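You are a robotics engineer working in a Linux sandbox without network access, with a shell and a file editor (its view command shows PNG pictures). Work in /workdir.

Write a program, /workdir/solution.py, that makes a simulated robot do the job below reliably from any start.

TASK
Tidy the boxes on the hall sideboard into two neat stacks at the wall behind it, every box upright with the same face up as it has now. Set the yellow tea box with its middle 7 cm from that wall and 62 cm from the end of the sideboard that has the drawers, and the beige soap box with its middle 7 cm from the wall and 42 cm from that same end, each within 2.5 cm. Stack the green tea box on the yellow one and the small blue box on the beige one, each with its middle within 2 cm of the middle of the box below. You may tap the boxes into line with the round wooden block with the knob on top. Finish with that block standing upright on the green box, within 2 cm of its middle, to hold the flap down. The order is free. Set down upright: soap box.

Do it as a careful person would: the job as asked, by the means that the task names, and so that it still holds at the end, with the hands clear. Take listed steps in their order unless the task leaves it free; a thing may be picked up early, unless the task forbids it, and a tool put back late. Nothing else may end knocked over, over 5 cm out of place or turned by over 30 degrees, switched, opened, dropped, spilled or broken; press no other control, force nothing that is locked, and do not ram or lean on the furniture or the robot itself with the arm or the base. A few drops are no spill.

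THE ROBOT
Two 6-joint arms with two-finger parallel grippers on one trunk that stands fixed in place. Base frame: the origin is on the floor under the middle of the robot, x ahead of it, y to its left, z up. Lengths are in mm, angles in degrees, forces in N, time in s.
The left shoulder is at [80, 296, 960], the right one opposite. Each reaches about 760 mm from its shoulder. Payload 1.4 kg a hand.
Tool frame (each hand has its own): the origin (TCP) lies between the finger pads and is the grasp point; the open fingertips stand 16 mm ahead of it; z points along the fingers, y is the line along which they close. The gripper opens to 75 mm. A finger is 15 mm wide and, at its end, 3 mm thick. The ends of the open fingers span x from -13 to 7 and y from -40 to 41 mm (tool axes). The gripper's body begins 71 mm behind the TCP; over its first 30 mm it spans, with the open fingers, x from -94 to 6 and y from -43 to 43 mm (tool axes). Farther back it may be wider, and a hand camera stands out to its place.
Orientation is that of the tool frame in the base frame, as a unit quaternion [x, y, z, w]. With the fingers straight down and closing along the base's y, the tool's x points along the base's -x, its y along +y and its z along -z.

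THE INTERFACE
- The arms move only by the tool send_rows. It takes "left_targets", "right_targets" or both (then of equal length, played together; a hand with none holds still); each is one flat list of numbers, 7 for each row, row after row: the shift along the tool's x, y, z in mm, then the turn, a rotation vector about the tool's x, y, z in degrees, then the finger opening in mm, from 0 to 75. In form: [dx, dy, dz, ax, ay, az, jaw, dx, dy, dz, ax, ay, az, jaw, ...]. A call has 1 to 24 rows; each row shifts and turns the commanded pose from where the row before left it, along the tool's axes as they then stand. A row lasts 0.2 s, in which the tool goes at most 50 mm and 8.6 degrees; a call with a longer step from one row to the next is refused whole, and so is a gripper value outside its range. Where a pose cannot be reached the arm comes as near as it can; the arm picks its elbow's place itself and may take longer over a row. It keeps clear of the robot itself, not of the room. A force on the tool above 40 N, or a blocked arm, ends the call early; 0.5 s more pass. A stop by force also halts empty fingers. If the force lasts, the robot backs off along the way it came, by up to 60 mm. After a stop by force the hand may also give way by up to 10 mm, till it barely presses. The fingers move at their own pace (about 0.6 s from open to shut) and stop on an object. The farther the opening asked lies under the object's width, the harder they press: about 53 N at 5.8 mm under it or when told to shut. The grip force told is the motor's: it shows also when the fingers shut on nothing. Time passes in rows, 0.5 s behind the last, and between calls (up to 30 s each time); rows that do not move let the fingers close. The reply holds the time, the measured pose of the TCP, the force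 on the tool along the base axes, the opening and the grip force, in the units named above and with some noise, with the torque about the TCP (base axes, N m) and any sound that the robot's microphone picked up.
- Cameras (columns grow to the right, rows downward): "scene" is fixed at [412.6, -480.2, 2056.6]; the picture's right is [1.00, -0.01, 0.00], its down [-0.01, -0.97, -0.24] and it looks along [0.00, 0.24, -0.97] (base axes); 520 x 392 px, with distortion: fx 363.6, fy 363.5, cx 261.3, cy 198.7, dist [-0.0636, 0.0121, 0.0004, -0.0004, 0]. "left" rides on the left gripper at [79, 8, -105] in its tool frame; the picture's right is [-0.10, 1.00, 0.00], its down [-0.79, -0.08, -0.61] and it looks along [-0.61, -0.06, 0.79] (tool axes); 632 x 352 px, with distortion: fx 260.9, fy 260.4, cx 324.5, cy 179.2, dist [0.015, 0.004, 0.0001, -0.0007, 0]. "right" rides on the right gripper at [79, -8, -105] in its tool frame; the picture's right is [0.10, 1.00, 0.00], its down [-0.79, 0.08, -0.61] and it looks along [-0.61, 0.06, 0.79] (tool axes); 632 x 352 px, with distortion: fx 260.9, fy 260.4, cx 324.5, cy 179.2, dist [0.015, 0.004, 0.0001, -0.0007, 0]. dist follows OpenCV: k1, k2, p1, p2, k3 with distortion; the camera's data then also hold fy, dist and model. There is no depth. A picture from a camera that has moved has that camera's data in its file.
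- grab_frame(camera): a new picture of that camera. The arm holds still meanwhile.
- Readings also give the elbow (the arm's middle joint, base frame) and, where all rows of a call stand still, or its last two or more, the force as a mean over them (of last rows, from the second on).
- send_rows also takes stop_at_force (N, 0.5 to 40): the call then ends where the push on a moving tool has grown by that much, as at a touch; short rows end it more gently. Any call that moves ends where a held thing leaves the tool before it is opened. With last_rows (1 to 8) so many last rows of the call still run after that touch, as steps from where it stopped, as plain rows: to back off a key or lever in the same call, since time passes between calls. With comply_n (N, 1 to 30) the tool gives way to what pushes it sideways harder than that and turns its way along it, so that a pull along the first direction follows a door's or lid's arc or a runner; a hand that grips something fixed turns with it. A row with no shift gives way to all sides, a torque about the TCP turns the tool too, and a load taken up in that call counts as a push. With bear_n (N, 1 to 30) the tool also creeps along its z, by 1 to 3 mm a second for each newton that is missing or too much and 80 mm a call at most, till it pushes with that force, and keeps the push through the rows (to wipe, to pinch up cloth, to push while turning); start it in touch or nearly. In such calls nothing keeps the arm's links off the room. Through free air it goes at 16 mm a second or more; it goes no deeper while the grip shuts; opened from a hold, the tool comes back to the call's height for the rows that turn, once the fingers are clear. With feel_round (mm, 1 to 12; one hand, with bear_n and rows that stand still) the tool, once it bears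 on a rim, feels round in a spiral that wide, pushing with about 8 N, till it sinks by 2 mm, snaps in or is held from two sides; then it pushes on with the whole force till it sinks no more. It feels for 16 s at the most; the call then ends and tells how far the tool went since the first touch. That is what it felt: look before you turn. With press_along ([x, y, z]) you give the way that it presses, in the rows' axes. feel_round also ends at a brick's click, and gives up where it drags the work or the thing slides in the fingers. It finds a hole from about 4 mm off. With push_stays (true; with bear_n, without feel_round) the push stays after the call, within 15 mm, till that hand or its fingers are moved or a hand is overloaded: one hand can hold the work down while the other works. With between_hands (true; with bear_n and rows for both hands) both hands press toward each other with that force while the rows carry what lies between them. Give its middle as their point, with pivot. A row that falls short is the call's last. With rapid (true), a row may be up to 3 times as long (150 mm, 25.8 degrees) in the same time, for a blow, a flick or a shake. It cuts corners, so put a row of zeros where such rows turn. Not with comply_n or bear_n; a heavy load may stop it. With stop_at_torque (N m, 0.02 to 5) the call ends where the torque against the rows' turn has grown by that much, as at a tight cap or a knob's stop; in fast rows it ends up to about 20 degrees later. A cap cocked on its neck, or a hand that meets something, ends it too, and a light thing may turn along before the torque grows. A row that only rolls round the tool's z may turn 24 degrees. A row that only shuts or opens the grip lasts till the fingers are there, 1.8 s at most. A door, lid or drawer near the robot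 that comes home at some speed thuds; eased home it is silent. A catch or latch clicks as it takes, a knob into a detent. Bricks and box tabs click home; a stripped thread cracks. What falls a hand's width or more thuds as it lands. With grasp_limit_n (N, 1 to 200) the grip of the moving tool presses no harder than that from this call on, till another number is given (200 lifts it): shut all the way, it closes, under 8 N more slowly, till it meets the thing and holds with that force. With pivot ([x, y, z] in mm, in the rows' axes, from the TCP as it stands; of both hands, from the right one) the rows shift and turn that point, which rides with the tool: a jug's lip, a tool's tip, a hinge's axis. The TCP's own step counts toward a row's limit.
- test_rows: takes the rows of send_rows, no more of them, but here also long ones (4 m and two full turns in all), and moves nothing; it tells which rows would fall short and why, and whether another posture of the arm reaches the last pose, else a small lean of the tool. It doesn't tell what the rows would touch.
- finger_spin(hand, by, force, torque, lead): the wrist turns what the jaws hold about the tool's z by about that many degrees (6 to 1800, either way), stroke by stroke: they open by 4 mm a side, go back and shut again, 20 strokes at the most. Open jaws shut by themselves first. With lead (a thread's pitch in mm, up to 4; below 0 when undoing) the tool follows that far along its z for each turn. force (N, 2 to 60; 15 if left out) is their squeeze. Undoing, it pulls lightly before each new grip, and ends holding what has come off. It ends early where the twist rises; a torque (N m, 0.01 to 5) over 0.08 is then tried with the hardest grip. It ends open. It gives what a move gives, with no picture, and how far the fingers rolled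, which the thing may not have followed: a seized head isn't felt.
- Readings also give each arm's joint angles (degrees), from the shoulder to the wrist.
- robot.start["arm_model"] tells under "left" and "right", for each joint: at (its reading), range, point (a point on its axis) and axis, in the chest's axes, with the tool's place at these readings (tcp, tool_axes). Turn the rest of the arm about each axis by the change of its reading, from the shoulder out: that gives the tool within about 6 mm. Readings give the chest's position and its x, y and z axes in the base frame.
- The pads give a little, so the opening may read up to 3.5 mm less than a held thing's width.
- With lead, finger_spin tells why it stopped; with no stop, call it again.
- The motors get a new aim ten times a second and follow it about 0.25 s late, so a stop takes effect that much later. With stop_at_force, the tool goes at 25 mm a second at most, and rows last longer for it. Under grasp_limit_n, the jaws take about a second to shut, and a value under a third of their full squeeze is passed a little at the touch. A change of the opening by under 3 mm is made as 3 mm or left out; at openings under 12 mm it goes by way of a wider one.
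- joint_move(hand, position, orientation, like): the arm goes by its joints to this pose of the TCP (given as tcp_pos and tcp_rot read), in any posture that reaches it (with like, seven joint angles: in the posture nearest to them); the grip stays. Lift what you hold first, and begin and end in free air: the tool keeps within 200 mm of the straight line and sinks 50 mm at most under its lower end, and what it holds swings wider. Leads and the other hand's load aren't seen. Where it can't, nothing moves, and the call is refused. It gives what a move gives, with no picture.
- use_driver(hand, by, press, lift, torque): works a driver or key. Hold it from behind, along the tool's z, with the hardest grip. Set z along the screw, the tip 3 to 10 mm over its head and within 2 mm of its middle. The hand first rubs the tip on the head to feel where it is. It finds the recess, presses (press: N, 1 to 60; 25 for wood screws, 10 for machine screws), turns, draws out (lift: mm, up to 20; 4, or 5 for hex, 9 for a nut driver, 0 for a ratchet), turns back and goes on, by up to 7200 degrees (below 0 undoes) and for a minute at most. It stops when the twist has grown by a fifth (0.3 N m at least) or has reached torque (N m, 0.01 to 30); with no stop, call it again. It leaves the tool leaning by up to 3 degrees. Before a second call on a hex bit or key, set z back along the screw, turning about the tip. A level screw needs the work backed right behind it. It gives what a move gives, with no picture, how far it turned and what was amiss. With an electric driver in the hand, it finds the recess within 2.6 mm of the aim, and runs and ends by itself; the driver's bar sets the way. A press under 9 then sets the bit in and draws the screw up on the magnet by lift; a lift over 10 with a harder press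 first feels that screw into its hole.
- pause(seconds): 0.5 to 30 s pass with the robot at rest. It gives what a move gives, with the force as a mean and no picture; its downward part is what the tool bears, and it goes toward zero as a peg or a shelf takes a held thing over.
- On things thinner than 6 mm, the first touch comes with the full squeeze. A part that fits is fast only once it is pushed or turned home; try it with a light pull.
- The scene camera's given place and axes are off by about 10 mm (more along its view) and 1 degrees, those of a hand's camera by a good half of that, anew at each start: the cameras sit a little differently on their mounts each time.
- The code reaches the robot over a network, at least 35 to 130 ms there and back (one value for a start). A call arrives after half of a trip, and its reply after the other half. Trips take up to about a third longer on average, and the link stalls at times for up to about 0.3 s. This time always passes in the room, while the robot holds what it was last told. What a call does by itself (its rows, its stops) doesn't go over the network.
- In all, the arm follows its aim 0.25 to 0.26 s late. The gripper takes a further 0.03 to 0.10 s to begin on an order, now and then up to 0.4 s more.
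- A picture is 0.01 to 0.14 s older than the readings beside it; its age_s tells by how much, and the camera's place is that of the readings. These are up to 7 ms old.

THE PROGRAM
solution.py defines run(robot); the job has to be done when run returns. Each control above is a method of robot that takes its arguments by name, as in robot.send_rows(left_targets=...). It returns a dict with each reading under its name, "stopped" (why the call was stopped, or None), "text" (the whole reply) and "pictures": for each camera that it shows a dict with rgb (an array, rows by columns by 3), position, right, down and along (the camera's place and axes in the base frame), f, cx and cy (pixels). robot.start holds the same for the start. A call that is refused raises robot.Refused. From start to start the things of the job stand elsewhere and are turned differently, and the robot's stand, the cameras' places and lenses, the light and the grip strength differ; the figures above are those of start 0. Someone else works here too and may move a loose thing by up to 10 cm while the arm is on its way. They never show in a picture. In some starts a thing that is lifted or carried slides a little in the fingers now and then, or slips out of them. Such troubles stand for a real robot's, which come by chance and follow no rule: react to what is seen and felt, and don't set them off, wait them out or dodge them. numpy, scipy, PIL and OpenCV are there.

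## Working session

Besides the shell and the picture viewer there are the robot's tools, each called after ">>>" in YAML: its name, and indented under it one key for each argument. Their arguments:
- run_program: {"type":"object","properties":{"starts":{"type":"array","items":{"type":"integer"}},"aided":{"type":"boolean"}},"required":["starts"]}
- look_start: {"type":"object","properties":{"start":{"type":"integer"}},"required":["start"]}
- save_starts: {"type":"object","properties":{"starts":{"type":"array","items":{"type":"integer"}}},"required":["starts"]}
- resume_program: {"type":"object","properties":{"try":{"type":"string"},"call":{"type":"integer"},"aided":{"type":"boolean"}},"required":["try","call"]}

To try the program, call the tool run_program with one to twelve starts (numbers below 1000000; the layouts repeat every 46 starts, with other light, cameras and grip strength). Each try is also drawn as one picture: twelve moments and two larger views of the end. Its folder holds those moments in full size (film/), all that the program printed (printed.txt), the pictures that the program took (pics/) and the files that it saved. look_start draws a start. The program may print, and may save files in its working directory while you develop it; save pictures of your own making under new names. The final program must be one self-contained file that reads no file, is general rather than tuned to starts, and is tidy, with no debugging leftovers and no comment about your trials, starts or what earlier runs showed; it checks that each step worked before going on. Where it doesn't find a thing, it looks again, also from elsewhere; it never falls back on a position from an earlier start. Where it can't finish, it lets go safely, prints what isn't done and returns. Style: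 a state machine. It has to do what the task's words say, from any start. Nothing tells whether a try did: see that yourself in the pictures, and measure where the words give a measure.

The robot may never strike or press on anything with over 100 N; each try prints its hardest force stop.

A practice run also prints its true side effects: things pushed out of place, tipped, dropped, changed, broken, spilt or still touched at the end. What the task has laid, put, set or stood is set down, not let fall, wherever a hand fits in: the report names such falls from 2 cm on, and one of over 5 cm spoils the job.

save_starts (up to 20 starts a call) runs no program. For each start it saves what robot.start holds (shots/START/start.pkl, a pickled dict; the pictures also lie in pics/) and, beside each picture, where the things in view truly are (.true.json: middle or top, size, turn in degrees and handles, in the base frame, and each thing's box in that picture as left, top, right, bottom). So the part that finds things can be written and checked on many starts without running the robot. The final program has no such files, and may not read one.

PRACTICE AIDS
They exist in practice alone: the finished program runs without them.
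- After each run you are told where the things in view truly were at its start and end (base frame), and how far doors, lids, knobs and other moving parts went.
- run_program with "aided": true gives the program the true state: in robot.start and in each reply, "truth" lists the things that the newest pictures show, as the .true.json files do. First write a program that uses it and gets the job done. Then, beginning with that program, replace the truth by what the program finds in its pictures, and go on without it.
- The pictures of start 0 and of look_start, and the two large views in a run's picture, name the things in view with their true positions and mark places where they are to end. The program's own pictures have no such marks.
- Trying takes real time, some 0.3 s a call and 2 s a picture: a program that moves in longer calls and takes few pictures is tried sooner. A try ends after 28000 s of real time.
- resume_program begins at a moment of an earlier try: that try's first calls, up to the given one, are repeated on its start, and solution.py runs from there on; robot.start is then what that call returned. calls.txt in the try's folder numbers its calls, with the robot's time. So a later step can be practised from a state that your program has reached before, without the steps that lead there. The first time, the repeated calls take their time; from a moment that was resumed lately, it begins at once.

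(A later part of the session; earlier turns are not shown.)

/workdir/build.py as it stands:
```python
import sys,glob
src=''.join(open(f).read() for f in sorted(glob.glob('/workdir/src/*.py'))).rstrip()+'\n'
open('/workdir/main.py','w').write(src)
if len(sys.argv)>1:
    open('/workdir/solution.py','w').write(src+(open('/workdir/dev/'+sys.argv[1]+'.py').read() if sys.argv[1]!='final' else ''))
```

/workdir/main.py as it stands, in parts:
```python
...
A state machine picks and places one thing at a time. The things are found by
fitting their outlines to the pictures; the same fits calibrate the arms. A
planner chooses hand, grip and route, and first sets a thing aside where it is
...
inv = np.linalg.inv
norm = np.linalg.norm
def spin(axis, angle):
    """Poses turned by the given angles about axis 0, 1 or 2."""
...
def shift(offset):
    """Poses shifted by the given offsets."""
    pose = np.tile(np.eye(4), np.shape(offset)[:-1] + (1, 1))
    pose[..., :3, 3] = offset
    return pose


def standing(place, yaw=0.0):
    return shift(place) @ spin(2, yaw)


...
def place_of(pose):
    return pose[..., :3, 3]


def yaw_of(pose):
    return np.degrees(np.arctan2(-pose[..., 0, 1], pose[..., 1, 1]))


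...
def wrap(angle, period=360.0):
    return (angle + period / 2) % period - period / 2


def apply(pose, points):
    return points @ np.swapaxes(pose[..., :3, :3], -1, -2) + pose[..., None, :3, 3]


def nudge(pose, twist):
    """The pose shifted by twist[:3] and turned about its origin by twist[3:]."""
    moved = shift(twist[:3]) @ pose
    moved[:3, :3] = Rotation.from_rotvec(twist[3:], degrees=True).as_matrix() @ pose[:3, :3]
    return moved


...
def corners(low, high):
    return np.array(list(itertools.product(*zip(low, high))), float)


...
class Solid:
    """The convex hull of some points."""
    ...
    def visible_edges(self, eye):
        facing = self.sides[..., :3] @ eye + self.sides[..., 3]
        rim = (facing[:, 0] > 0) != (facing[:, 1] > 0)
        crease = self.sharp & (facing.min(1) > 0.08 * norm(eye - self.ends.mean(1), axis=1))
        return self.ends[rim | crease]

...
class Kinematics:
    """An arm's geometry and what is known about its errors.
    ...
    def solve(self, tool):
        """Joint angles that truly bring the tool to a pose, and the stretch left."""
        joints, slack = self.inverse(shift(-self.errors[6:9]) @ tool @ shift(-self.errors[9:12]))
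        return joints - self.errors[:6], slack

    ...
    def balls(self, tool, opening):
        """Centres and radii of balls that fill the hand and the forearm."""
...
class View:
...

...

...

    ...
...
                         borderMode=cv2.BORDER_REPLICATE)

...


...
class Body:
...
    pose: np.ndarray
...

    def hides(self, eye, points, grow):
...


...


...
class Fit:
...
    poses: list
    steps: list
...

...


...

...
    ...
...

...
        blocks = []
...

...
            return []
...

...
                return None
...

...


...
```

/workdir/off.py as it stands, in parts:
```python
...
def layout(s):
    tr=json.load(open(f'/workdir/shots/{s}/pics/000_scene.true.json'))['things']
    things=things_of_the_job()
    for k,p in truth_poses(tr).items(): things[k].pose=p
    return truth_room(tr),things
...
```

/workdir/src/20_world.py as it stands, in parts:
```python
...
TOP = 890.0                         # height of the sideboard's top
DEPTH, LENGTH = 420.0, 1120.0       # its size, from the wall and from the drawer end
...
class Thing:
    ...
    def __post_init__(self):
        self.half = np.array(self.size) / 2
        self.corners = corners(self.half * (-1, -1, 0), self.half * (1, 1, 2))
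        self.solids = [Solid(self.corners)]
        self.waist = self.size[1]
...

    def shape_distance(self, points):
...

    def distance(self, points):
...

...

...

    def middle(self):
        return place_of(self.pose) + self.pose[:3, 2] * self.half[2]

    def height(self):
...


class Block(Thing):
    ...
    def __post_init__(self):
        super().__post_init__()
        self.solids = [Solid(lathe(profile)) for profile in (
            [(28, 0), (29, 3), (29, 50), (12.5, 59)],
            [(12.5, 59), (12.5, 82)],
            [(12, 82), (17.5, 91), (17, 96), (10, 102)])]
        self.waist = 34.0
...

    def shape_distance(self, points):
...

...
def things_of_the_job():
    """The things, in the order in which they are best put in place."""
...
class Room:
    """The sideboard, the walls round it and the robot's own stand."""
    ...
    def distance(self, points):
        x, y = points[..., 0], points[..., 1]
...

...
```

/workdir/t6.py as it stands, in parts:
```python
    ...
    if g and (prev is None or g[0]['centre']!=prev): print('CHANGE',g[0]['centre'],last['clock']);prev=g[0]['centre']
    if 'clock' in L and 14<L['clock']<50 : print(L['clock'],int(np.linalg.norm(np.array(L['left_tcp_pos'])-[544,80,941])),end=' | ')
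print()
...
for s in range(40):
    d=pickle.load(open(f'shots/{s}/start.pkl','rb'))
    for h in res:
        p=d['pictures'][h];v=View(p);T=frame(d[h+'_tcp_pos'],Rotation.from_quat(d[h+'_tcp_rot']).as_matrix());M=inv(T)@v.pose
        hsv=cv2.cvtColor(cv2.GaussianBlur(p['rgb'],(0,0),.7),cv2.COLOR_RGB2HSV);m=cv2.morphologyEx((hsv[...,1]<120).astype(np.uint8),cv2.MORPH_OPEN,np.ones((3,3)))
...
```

```bash
cd /workdir && cat > src/50_vision.py <<'E'

# ------------------------------------------------- fitting outlines to a picture

class View:
    """A picture, its lens and its edges."""
    DIRECTIONS = 12

    def __init__(self, picture):
        self.lens = picture
        u, _, v = np.linalg.svd(np.array([picture[k] for k in ("right", "down", "along")]).T)
        self.pose = shift(picture["position"])
        self.pose[:3, :3] = u @ v
        rgb = cv2.GaussianBlur(np.asarray(picture["rgb"], np.float32), (0, 0), 0.7)
        self.rows, self.columns = rgb.shape[:2]
        r, g, b = np.moveaxis(np.log(rgb + 8), 2, 0)
        self.colour = np.dstack([r - g, b - g, (r + g + b) / 3])
        r, g, b = np.moveaxis(rgb / 255, 2, 0)
        self.light = (r + g + b) / 3
        level = cv2.GaussianBlur(self.light, (0, 0), 4)[..., None] + 0.15
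        tones = np.dstack([2 * (r - g), 1.5 * (b - g), self.light])
        self.dx = cv2.Sobel(tones, -1, 1, 0, scale=1 / 8) / level
        self.dy = cv2.Sobel(tones, -1, 0, 1, scale=1 / 8) / level
        self.edge_distance = self.distances_to_edges()

    def distances_to_edges(self):
        """For each direction, how far each pixel is from an edge that runs so."""
        a = (self.dx ** 2 - self.dy ** 2).sum(2)
        b = 2 * (self.dx * self.dy).sum(2)
        angle, size = np.arctan2(b, a) / 2, 2000 * np.hypot(a, b) ** 0.5
        edges = cv2.Canny((size * np.cos(angle)).astype(np.int16),
                          (size * np.sin(angle)).astype(np.int16), 40, 80, L2gradient=True) > 0
        runs = [edges & (abs(np.cos(angle - k * np.pi / self.DIRECTIONS)) > 0.966)
                for k in range(self.DIRECTIONS)]
        return np.stack([cv2.distanceTransform((~run).astype(np.uint8), cv2.DIST_L2, 3)
                         for run in runs])

    def project(self, points, camera):
        lens = self.lens
        k1, k2, p1, p2, k3 = lens.get("dist", np.zeros(5))
        local = (points - place_of(camera)) @ camera[:3, :3]
        x, y = (np.clip(local[..., i] / np.maximum(local[..., 2], 1), -2, 2) for i in (0, 1))
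        r = x * x + y * y
        gain = 1 + r * (k1 + r * (k2 + r * k3))
        x, y = (x * gain + 2 * p1 * x * y + p2 * (r + 2 * x * x),
                y * gain + 2 * p2 * x * y + p1 * (r + 2 * y * y))
        return np.stack([lens["f"] * x + lens["cx"],
                         lens.get("fy", lens["f"]) * y + lens["cy"]], -1)

    def inside(self, pixels, border=2):
        return ((pixels > border) & (pixels < (self.columns - 1 - border,
                                               self.rows - 1 - border))).all(-1)

    @staticmethod
    def sample(image, pixels):
        """The image at a table of pixels."""
        return cv2.remap(image, pixels.astype(np.float32), None, cv2.INTER_LINEAR,
                         borderMode=cv2.BORDER_REPLICATE)

    def nearest_edges(self, pixels, normals, reach):
        """How far along each normal a like edge lies, and how clear it is (0 to 1)."""
        steps = np.arange(-reach - 1, reach + 2)
        probes = pixels[:, None] + normals[:, None] * steps[:, None]
        dx, dy = self.sample(self.dx, probes), self.sample(self.dy, probes)
        nx, ny = normals.T[..., None, None]
        power = np.maximum(norm(dx * nx + dy * ny, axis=2) - norm(dy * nx - dx * ny, axis=2), 0)
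        before, at, after = power[:, :-2], power[:, 1:-1], power[:, 2:]
        merit = (np.minimum(at, 0.08) * ((at >= before) & (at > after))
                 * np.exp(-0.5 * (steps[1:-1] / reach) ** 2))
        best = np.arange(len(pixels)), merit.argmax(1)
        a, b, c = before[best], at[best], after[best]
        fine = np.clip(0.5 * (a - c) / np.minimum(a - 2 * b + c, -1e-9), -0.5, 0.5)
        return steps[best[1] + 1] + fine, np.clip((b - 0.012) / 0.03, 0, 1) * (merit[best] > 0)


@dataclass
class Body:
    """Solids at a pose. Each column of spread is a twist by which the pose may be off."""
    solids: list
    pose: np.ndarray
    spread: np.ndarray = field(default_factory=lambda: np.zeros((6, 0)))

    def hides(self, eye, points, grow):
        back = inv(self.pose)
        eye, points = apply(back, eye[None])[0], apply(back, points)
        return np.any([solid.hides(eye, points, grow) for solid in self.solids], 0)


def spread_of(*sigmas):
    """Independent doubts about x, y, z and the turns about them."""
    return np.diag(np.array(sigmas, float))[:, np.nonzero(sigmas)[0]]


@dataclass
class Fit:
    """The outcome of a fit; the lists begin with the camera, the counts with the first body."""
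    score: float
    poses: list
    steps: list
    covariances: list
    found: np.ndarray
    sought: np.ndarray

    def share(self, index):
        """The part of a body's visible outline that lies on edges of the picture."""
        return self.found[index] / (self.sought[index] + 3)


class Outlines:
    """Moves a camera and some bodies, within their doubts, till the outlines fit a view."""
    TRUST = 0.15    # neighbouring edge points err alike, so each counts for less than one

    def __init__(self, view, camera, bodies, screens=(), spacing=5):
        self.view, self.movers, self.screens = view, [camera, *bodies], list(screens)
        self.spacing = spacing
        cuts = np.cumsum([0] + [mover.spread.shape[1] for mover in self.movers])
        self.slots = [slice(a, b) for a, b in zip(cuts, cuts[1:])]
        self.size = cuts[-1]

    def poses(self, state):
        return [nudge(m.pose, m.spread @ state[slot]) for m, slot in zip(self.movers, self.slots)]

    def edge_points(self, camera, bodies, spacing):
        """Points on the visible edges, their directions and the bodies that own them."""
        eye, parts = place_of(camera), []
        for index, body in enumerate(bodies):
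            local_eye = apply(inv(body.pose), eye[None])[0]
            ends = apply(body.pose, np.vstack([s.visible_edges(local_eye) for s in body.solids]))
            runs = ends[:, 1] - ends[:, 0]
            counts = (norm(runs, axis=1) * self.view.lens["f"] / spacing
                      / np.maximum(norm(ends.mean(1) - eye, axis=1), 100))
            marks = np.r_[0, np.cumsum(counts)]
            ticks = np.arange(0.5, marks[-1])
            edge = np.searchsorted(marks, ticks) - 1
            points = ends[edge, 0] + runs[edge] * ((ticks - marks[edge]) / counts[edge])[:, None]
            parts.append(np.c_[points, runs[edge], np.full(len(edge), index)])
        rows = np.vstack(parts)
        rows = rows[self.view.inside(self.view.project(rows[:, :3], camera))
                    & ((rows[:, :3] - eye) @ camera[:3, 2] > 30)]
        for body, grow in [(b, -0.5) for b in bodies] + [(s, 2.0) for s in self.screens]:
            rows = rows[~body.hides(eye, rows[:, :3], grow)]
        return rows[:, :3], rows[:, 3:6], rows[:, 6].astype(int)

    def linearise(self, state, spacing):
        """Owners, pixels and normals of the edge points, and how the state moves the pixels."""
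        camera, *poses = self.poses(state)
        bodies = [Body(mover.solids, pose) for mover, pose in zip(self.movers[1:], poses)]
        points, runs, owners = self.edge_points(camera, bodies, spacing)
        pixels = self.view.project(points, camera)
        slope = 10 * np.stack([self.view.project(points + axis / 10, camera) - pixels
                               for axis in np.eye(3)], -1)
        normals = np.einsum("nij,nj->ni", slope, runs)[:, ::-1] * (-1, 1)
        normals /= norm(normals, axis=1)[:, None] + 1e-9
        blocks = []
        for index, (mover, pose) in enumerate(zip(self.movers, [camera, *poses])):
            turn = np.radians(np.cross((points - place_of(pose))[:, None], slope))
            sign = (owners == index - 1)[:, None, None] if index else -1
            blocks.append(sign * np.concatenate([slope, turn], -1) @ mover.spread)
        return owners, pixels, normals, np.concatenate(blocks, -1)

    def search(self):
        """Promising states, found by ever closer random trials."""
        view, random = self.view, np.random.default_rng(0)
        owners, pixels, normals, motion = self.linearise(np.zeros(self.size), 2 * self.spacing)
        if len(pixels) < 4:
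            return []
        angles = np.arctan2(normals[:, 1], normals[:, 0])
        lanes = np.round(angles * view.DIRECTIONS / np.pi).astype(int) % view.DIRECTIONS
        weights = 1 / np.sqrt(np.bincount(owners)[owners] + 10.0)
        motion = motion.reshape(-1, self.size)
        gains, modes = np.linalg.eigh(motion.T @ motion / len(pixels))
        gains = np.sqrt(np.maximum(gains, 1e-9))
        trials = np.vstack([np.zeros(self.size), 1.2 * random.normal(size=(3000, self.size))])
        for blur in np.geomspace(np.clip(norm(gains) / 3, 2.5, 12), 2, 5):
            moved = np.round(pixels + (trials @ motion.T).reshape(len(trials), -1, 2)).astype(int)
            gaps = view.edge_distance[lanes, np.clip(moved[..., 1], 0, view.rows - 1),
                                      np.clip(moved[..., 0], 0, view.columns - 1)]
            merit = (np.where(view.inside(moved, 0), np.exp(-gaps / blur), 0.25) @ weights
                     / weights.sum() - 0.002 * (trials ** 2).sum(1))
            rest, seeds = trials[np.argsort(-merit)[:600]], []
            while len(rest) and len(seeds) < 40:
                seeds.append(rest[0])
                rest = rest[norm((rest - rest[0]) @ modes * gains, axis=1) > blur]
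            jitter = random.normal(size=(50 * len(seeds), self.size))
            trials = np.vstack([seeds, np.repeat(seeds, 50, 0)
                                + jitter * np.minimum(0.7 * blur / gains, 0.6) @ modes.T])
        return seeds

    def refine(self, state):
        """Pull the outlines from a state onto the nearest edges."""
        for reach in (8, 5, 3, 2, 2):
            owners, pixels, normals, motion = self.linearise(state, self.spacing)
            if len(pixels) < 6:
                return None
            motion = np.einsum("ni,nij->nj", normals, motion)
            offsets, clarity = self.view.nearest_edges(pixels, normals, reach)
            step = np.zeros(self.size)
            for _ in range(6):
                misfit = (offsets - motion @ step) / (0.4 * reach)
                weights = clarity / (1 + misfit ** 2) ** 2 / (reach / 2) ** 2
                gain = motion.T @ (weights[:, None] * motion)
                step = np.linalg.solve(gain + np.eye(self.size),
                                       motion.T @ (weights * offsets) - state)
            state = state + step
        hits = clarity * (abs(offsets - motion @ step) < 1.2)
        covariance = inv(self.TRUST * gain + np.eye(self.size))
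        count = len(self.movers) - 1
        return Fit(hits.sum() / (len(hits) + 10) - 0.002 * state @ state, self.poses(state),
                   [state[slot] for slot in self.slots],
                   [covariance[slot, slot] for slot in self.slots],
                   np.bincount(owners, hits, count), np.bincount(owners, None, count))

    def fit(self, tries=5):
        """The best fit, or None if hardly anything is in view."""
        fits = [self.refine(state) for state in self.search()[:tries]]
        return max(filter(None, fits), key=lambda fit: fit.score, default=None)

E
cat > src/60_scene.py <<'E'

# ------------------------------------------------------------- the scene camera

BOARD = [Solid(corners((-DEPTH, -LENGTH, -0.1), (-2, 0, 0)))]


def board_of(room):
    return Body(BOARD, shift((room.wall, room.end, TOP)))


class Overview:
    """What the scene camera shows. Its first picture fixes the room and the camera's pose."""
    CELL = 3.0
    COLOUR_DOUBT = np.array([0.16, 0.3, 0.25])

    def __init__(self, view, screens):
        self.view, self.screens, self.camera = view, screens, view.pose
        self.room = self.find_sideboard()

    def plan_view(self, low, high, level):
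        """A grid of points at one level, their colours, and which of them are in the picture."""
        x, y = np.meshgrid(*(np.arange(a, b, self.CELL) for a, b in zip(low, high)), indexing="ij")
        points = np.dstack([x, y, np.full(x.shape, level)])
        pixels = self.view.project(points, self.camera)
        return points, self.view.sample(self.view.colour, pixels), self.view.inside(pixels)

    def find_sideboard(self):
        """The rectangle that is redder than what lies round it, or None."""
        points, colour, seen = self.plan_view((100, -1200), (1100, 1200), TOP)
        redness = cv2.GaussianBlur(colour[..., 0] - colour[..., 1], (0, 0), 3)
        cells = int(DEPTH / self.CELL), int(LENGTH / self.CELL)
        merit = 0
        for axis in (0, 1):
            size = (cells[1], 1) if axis == 0 else (1, cells[0])
            rise = cv2.boxFilter(np.gradient(redness, axis=axis) * seen, -1, size, normalize=False)
            merit += np.roll(rise, cells[axis] // 2, axis) - np.roll(rise, -cells[axis] // 2, axis)
        middle = points[np.unravel_index(merit.argmax(), merit.shape)]
        board = board_of(Room(middle[0] + DEPTH / 2, middle[1] + LENGTH / 2))
        board.spread = spread_of(15, 15, 0, 0, 0, 0)
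        camera = Body([], self.camera, spread_of(8, 8, 25, 1.2, 1.2, 1.2))
        fit = Outlines(self.view, camera, [board], self.screens, spacing=3).fit()
        if fit is None or fit.score < 0.3:
            return None
        self.camera = fit.poses[0]
        return Room(*place_of(fit.poses[1])[:2])

    def board_view(self, level):
        room = self.room
        return self.plan_view((room.wall - DEPTH - 30, room.end - LENGTH),
                              (room.wall + 15, room.end), level)

    def likeness(self, thing, colour):
        """How well colours match the thing's top, from 0 to 1."""
        _, board, seen = self.board_view(TOP)
        off = (colour - np.median(board[seen], 0) - thing.colour) / self.COLOUR_DOUBT
        return (1 / (1 + ((off ** 2).sum(-1) / 4) ** 2)).astype(np.float32)

    def candidates(self, thing, level):
        """Poses at which a patch of the thing's colour and size lies, the best first."""
        points, colour, seen = self.board_view(level + thing.face_height)
        likeness = self.likeness(thing, colour) * seen
        cells = np.arange(-26, 27) * self.CELL
        grid = np.dstack([*np.meshgrid(cells, cells, indexing="ij"),
                          np.full((len(cells),) * 2, thing.face_height - 15)])
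        yaws, maps = np.arange(0, 180, 180 if isinstance(thing, Block) else 10), []
        for yaw in yaws:
            gap = thing.shape_distance(grid @ spin(2, yaw)[:3, :3])
            inner, ring = gap < 0, (gap > 3) & (gap < 12)
            maps.append(cv2.filter2D(likeness, -1, inner / inner.sum() - 0.7 * ring / ring.sum()))
        merit, turn = np.max(maps, 0), np.argmax(maps, 0)
        poses = []
        while len(poses) < 4 and merit.max() > 0.15:
            best = np.unravel_index(merit.argmax(), merit.shape)
            poses.append(standing((*points[best][:2], level), yaws[turn[best]]))
            merit[norm(points - points[best], axis=2) < 30] = 0
        return poses

    def check(self, thing, pose, others):
        """Fit the thing near a pose: the fitted pose, and the proof (None if it is hidden)."""
        screens = self.screens + [Body(t.solids, t.pose) for t in others]
        body = Body(thing.solids, pose, spread_of(4, 4, 0, 0, 0, 5))
        points = apply(pose, thing.face())
        shown = ~np.any([s.hides(place_of(self.camera), points, 3) for s in screens], 0)
        shown &= self.view.inside(self.view.project(points, self.camera))
        fit = Outlines(self.view, Body([], self.camera), [body], screens, spacing=1.5).fit(tries=2)
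        if fit is None or shown.mean() < 0.2:
            return pose, None
        pixels = self.view.project(apply(fit.poses[1], thing.face()[shown]), self.camera)
        likeness = self.likeness(thing, self.view.sample(self.view.colour, pixels[None]))
        return fit.poses[1], float(np.sqrt(likeness.mean() * fit.share(0)))

    def find(self, thing, others):
        """The thing's pose on the sideboard or on another thing, or None."""
        best = (None, 0.45)
        for below in [None] + [t for t in others if t is thing.support]:
            for pose in self.candidates(thing, below.height() if below else TOP):
                foot = place_of(pose)[None]
                if below and below.distance(foot)[0] > 3:
                    continue
                if any(t.distance(foot + 20 * Z)[0] < 5 for t in others):
                    continue
                pose, proof = self.check(thing, pose, others)
                if (proof or 0) > best[1]:
                    best = (pose, proof)
        return best[0]

E
python - <<'E'
p='/workdir/src/20_world.py';s=open(p).read()
s=s.replace('''        self.waist = self.size[1]
''','''        self.waist = self.size[1]
        self.face_height = self.size[2]
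''')
s=s.replace('''        self.waist = 34.0
''','''        self.waist = 34.0
        self.face_height = 55.0
''')
s=s.replace('''    def middle(self):''','''    def face(self):
        """Points on the face that is seen from above."""
        x, y = np.meshgrid(*(np.arange(4 - half, half - 3, 4) for half in self.half[:2]))
        points = np.c_[x.ravel(), y.ravel(), np.full(x.size, self.face_height)]
        return points[self.shape_distance(points - 15 * Z) < -3]

    def middle(self):''')
open(p,'w').write(s)
E
cat > offs.py <<'E'
from off import *
from PIL import Image
def arm_screens(d):
    out=[]
    for h,k in(('left',1),('right',-1)):
        a=Kinematics(h,shift([79,8*k,-105]));T=shift(d[h+'_tcp_pos']);T[:3,:3]=Rotation.from_quat(d[h+'_tcp_rot']).as_matrix()
        c,r=a.balls(T,75);P=c[:,None]+corners((-1,-1,-1),(1,1,1))*r[:,None,None]*.8
        out+=[Body([Solid(P[:-5].reshape(-1,3)),Solid(P[-5:].reshape(-1,3))],np.eye(4))]
    return out
for s in map(int,sys.argv[1:]):
    d=pickle.load(open(f'shots/{s}/start.pkl','rb'));room,true=layout(s);t0=time.time()
    O=Overview(View(d['pictures']['scene']),arm_screens(d))
    if O.room is None: print(s,'no room');continue
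    off=np.array([O.room.wall-room.wall,O.room.end-room.end,0]);things=things_of_the_job();o=''
    for k in (3,2,1,0,4):
        t=things[k];t.pose=O.find(t,[u for u in things if u.pose is not None and u is not t])
    for k,t in enumerate(things):
        if t.pose is None: o+=' | NONE             ';continue
        t.pose,pr=O.check(t,t.pose,[u for u in things if u.pose is not None and u is not t])
        e=place_of(t.pose)-off-place_of(true[k].pose);o+=f' | {e[0]:4.1f} {e[1]:4.1f} {wrap(yaw_of(t.pose)-yaw_of(true[k].pose),180)*(k<4):3.0f} {pr or -1:.2f}'
    print(f'{s:2d} {off[0]:3.0f} {off[1]:3.0f}',o,f'{time.time()-t0:.1f}s',flush=True)
E
python build.py; export OMP_NUM_THREADS=1 OPENBLAS_NUM_THREADS=1; (timeout 570 python offs.py $(seq 0 19) > /tmp/a.txt 2>&1 & timeout 570 python offs.py $(seq 20 39) > /tmp/b.txt 2>&1; wait); cat /tmp/a.txt /tmp/b.txt
```

```text
 0 -15   1  |  1.3  0.1   0 0.84 |  1.1  0.8   1 0.93 |  0.8 -1.1  -0 0.86 |  0.6 -0.9  -0 0.86 |  0.0 -1.0  -0 0.78 1.4s
 1  11  -4  |  0.0  0.2   1 0.90 | -0.6  1.9  -2 0.92 | -0.7  0.8  -0 0.92 | -0.9  1.1  -0 0.94 | -0.7  2.2  -0 0.71 1.3s
 2   3  11  |  0.5 -0.2  -0 0.93 |  0.6 -0.3   1 0.88 |  0.5 -1.7  -0 0.95 |  0.3 -1.3   0 0.86 | -0.3 -1.8  -0 0.88 1.7s
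 3  -1  -3  |  0.2  2.7   0 0.88 |  0.7  2.8  -1 0.95 |  0.5  2.7   0 0.88 |  0.3  2.8  -0 0.96 | -0.4  1.9   0 0.78 1.7s
 4 -19   0  | -2.2  0.4   1 0.94 | -1.2  0.1   1 0.84 | -1.1 -1.1   0 0.90 | -1.0 -0.4  -0 0.83 | -1.2 -0.5  -0 0.71 1.6s
 5  -6   7  | -0.7 -0.0  -0 0.95 |  0.7  0.6   0 0.94 |  0.1 -1.1  -0 0.90 | -0.6 -0.8  -0 0.85 | -1.1 -1.8   0 0.79 1.5s
 6  -8   3  |  0.5  2.0   1 0.90 |  0.1  2.6  -1 0.86 |  0.3  0.8  -0 0.96 |  0.7  3.5  -0 0.94 |  0.5  0.8   0 0.77 1.4s
 7  -1  -9  |  1.2  1.2  -0 0.95 |  1.3  2.4   0 0.97 |  1.1  0.1  -0 0.90 |  1.1  1.1  -0 0.79 | -0.3  1.8  -0 0.76 1.7s
 8   3  -8  | -0.8  1.3  -0 0.97 | -1.6  2.0   1 0.90 | -1.4 -0.0  -0 0.90 | -1.0  0.6  -0 0.96 | NONE              1.3s
 9 -10 -14  | -1.0  1.8   1 0.98 | -0.6  1.5   0 0.95 |  0.2  0.6  -0 0.84 | -0.2  0.9  -0 0.93 | -0.1  1.4  -0 0.79 1.6s
10  -4  -2  |  0.6 -0.1   0 0.96 |  1.1  0.2   0 0.96 |  0.9 -2.1  -0 0.90 |  0.9 -1.8  -0 0.95 |  0.1 -1.2   0 0.89 1.7s
11   5   9  |  0.6  1.0   0 0.93 | -0.2  0.4  -1 0.91 | -0.1 -2.6  -0 0.87 |  0.1 -0.3  -0 0.95 | -0.2 -0.3   0 0.80 1.4s
12  -3   4  | -1.0  0.7  -1 0.93 | -1.9  0.1   1 0.87 | -1.0 -0.0  -0 0.80 | -0.7 -0.7  -0 0.86 |  0.2 -1.1  -0 0.76 1.5s
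13  -9  -2  |  0.1  3.3   0 0.94 |  0.9  3.0  -1 0.94 | -0.4  3.3  -0 0.93 | -0.2  3.6   1 0.85 |  0.2  2.9  -0 0.69 1.6s
14 -14   7  |  1.1  0.5  -0 0.87 |  1.3 -0.2   1 0.92 |  0.3 -1.1  -0 0.92 |  0.7 -1.0  -0 0.85 | -0.3 -0.7  -0 0.78 1.5s
15 -12   4  |  2.2  1.0   0 0.91 |  2.3  1.4  -0 0.77 |  1.6 -0.3   0 0.89 |  1.6 -0.5   1 0.84 |  0.5 -0.1   0 0.83 1.3s
16  -2   1  |  0.1 -0.0  -1 0.95 | -1.1 -1.8   0 0.90 | -0.3 -0.8   0 0.79 | -0.5 -0.2   0 0.90 | NONE              1.1s
17   6   1  |  0.8  1.3  -1 0.80 |  0.9  0.7   1 0.84 |  0.2  0.2  -1 0.95 |  1.3  0.8   1 0.80 | -0.5  0.0   0 0.80 1.3s
18 -14   6  |  0.8  1.4  -1 0.96 |  0.7  0.5   3 0.93 |  0.0 -2.6  -1 0.91 |  0.8 -0.8   0 0.96 | -2.6  4.0  -0 0.74 1.1s
19 -15   6  |  1.5  2.0  -0 0.91 |  1.1  1.2  -0 0.85 |  1.5 -0.7  -0 0.97 |  1.5  0.2   0 0.99 |  0.2  0.7  -0 0.81 1.4s
20  -2   2  | -1.7  0.6  -0 0.89 | -2.0  0.7   1 0.85 | -2.6 -0.8   0 0.89 | -3.5 -0.0  -0 0.92 |  0.3 -258.6  -0 0.50 1.6s
21  -9  16  |  0.7  0.3   0 0.84 |  1.5  0.8  -0 0.87 |  0.4 -0.1   1 0.76 | -0.3 -0.7  -1 0.90 | -0.5 -0.6   0 0.79 1.3s
22  -5   3  |  1.2  1.5   0 0.94 |  1.1  2.0  -0 0.90 |  0.6 -0.5  -0 0.98 |  0.4  0.8   0 0.87 | -0.6  0.7   0 0.84 1.7s
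23  -2  20  |  0.7  0.7  -0 0.88 |  2.2  0.0  -1 0.80 |  1.2 -0.9   0 0.73 |  1.1 -1.1  -0 0.90 | -1.2 -1.5   0 0.65 1.3s
24  -6 -23  | 378.8 -388.2   0 0.52 | -1.0  2.8   4 0.88 | -1.7  0.9   0 0.87 | -1.4  1.3   0 0.85 | -0.6  1.4  -0 0.75 1.5s
25  -3  -5  |  0.4  1.2  -1 0.90 |  1.2  1.7  -0 0.68 | -0.6 -0.0   0 0.83 |  0.1  1.0  -1 0.96 |  0.2  1.9   0 0.75 1.3s
26  -5   2  |  2.2  1.8  -0 0.88 |  1.8  2.3  -0 0.73 |  1.0  2.3   0 0.96 |  1.6  1.8   0 0.83 |  1.1  1.8  -0 0.82 1.3s
27 -25   6  |  2.1  0.7  -1 0.88 |  2.4  0.1   1 0.92 |  1.4 -2.2   1 0.92 |  1.2 -3.9  -2 0.94 |  0.9 -1.0  -0 0.83 1.2s
28  12   0  |  0.8  1.0   0 0.90 |  0.7  0.7   1 0.92 |  0.6 -0.6  -0 0.94 |  0.4 -0.5  -0 0.98 | -0.0  0.3   0 0.88 1.7s
29 -23  -2  |  2.3  1.7   1 0.85 |  3.5  3.1  -2 0.74 |  1.0  0.4  -0 0.88 |  1.6  1.1   0 0.90 |  1.7  1.0  -0 0.79 1.3s
30   2 -20  | -0.3  1.7  -1 0.87 | -1.4  1.7  -3 0.84 | -0.9  1.1   0 0.93 | -0.9  1.1  -0 0.97 | -14.7 -23.7   0 0.49 1.3s
31 -18   3  |  1.0  1.2   0 0.93 |  0.8  1.5   1 0.96 |  0.4  0.0   0 0.91 |  0.4  0.4   0 0.97 | -0.4  1.2   0 0.75 1.6s
32   9  -3  | 403.5 -117.8  -1 0.57 | -1.9  1.7   0 0.89 | -2.9  0.6  -0 0.84 | -1.8  0.4   0 0.89 | -1.3  0.5  -0 0.79 1.6s
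33 -10   6  |  1.2  0.7  -0 0.97 |  0.8  0.2   1 0.91 |  0.4 -0.7  -1 0.87 |  0.3 -0.5   0 0.98 |  0.3 -0.2  -0 0.78 1.8s
34  13  14  |  0.1 -0.4   0 0.89 |  1.2  0.1  -1 0.91 |  1.2 -1.2   0 0.97 |  1.2  0.8   1 0.97 | -0.5 -0.5   0 0.83 1.2s
35   5  -1  |  1.4  0.5   0 0.90 |  1.0  0.4   1 0.89 |  0.7 -1.8   0 0.84 |  0.5  0.5   0 0.98 |  0.2 -0.0   0 0.80 1.5s
36 -16  10  |  0.5  3.4  -0 0.95 |  1.7 -0.2   0 0.88 |  0.5 -0.4   0 0.82 |  1.1 -1.4  -1 0.96 |  0.2  0.4  -0 0.84 1.2s
37 -23  10  |  1.0  1.4  -0 0.85 |  1.5  0.6  -2 0.86 |  1.3 -4.7   1 0.68 |  0.5 -0.2   0 0.97 |  0.1 -0.2   0 0.81 1.6s
38  23  -6  | -1.2  4.9   0 0.96 | -2.4  1.1  -0 0.95 | -1.3  1.2  -0 0.83 | -0.9  1.3  -0 0.83 | -1.3  1.6   0 0.78 1.3s
39  12  -8  |  0.3  2.5  -0 0.91 | -0.1  2.3  -1 0.89 |  0.2  3.7  -0 0.88 |  0.1  3.8  -0 0.77 | -1.2  3.3  -0 0.78 1.6s
```

```bash
cd /workdir && cat > t7.py <<'E'
from off import *
res={'left':[],'right':[]}
def feats(m,v,M):
    out=[]
    for sg in(-1,1):
        u=v.project(np.array([6,sg*48,-35.]),M).astype(int)
        n,lab=cv2.connectedComponents(m);k=lab[u[1],u[0]]
        if k==0: return None
        yy,xx=np.nonzero(lab==k);mid=v.project(np.array([6,0,-35.]),M)[0];w=(xx-mid)*sg>25;P=np.c_[xx,yy][w]
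        out+=[P[P[:,1]<P[:,1].min()+5].mean(0),P[sg*P[:,0]>(sg*P[:,0]).max()-4].mean(0)]
    return np.array(out)
for s in range(40):
    d=pickle.load(open(f'shots/{s}/start.pkl','rb'))
    for h in res:
        p=d['pictures'][h];v=View(p);T=shift(d[h+'_tcp_pos']);T[:3,:3]=Rotation.from_quat(d[h+'_tcp_rot']).as_matrix();M=inv(T)@v.pose
        hsv=cv2.cvtColor(cv2.GaussianBlur(p['rgb'],(0,0),.7),cv2.COLOR_RGB2HSV);m=cv2.morphologyEx(((hsv[...,1]<120)).astype(np.uint8),cv2.MORPH_OPEN,np.ones((3,3)))
        F=feats(m,v,M)
        if F is None: continue
        pts=np.array([[4,-39.7,14],[6,-65,-62],[4,39.7,14],[6,65,-62.]])
        if abs(F-v.project(pts,M)).max()<55: res[h].append((F,v,M))
from scipy.optimize import least_squares
D=res['left']+res['right'];print(len(res['left']),len(res['right']))
def P(z): return np.array([[z[0],-z[1],z[2]],[z[3],-z[4],z[5]],[z[0],z[1],z[2]],[z[3],z[4],z[5]]])
def r(z,full=False):
    o=[]
    for i,(F,v,M) in enumerate(D):
        e=z[6+6*i:12+6*i];o.append(np.r_[(F-v.project(P(z),nudge(M,e))).ravel(),e/[4,4,4,.7,.7,.7]])
    return np.array(o) if full else np.ravel(o)
f=least_squares(r,np.r_[4,39.7,14,6,65,-62,np.zeros(6*len(D))],loss='soft_l1',max_nfev=12)
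R=r(f.x,True);E=f.x[6:].reshape(-1,6);print(f.x[:6],'res',np.median(abs(R[:,:8]),0),(abs(R[:,:8]).max(1)>3).sum(),'mount mean',E.mean(0),'std',E.std(0),'max',abs(E).max(0))
E
OMP_NUM_THREADS=1 timeout 550 python t7.py
```

```text
14 14
[  5.9  38.8  13.6   2.7  64.7 -63.4] res [ 2.9  1.4  0.9  7.   2.   1.5  0.7 10.5] 28 mount mean [ 0.   0.2  0.1 -0.5  0.  -0.2] std [1.6 0.5 1.9 1.5 0.9 0.9] max [2.8 1.3 4.  2.6 2.3 2.7]
```

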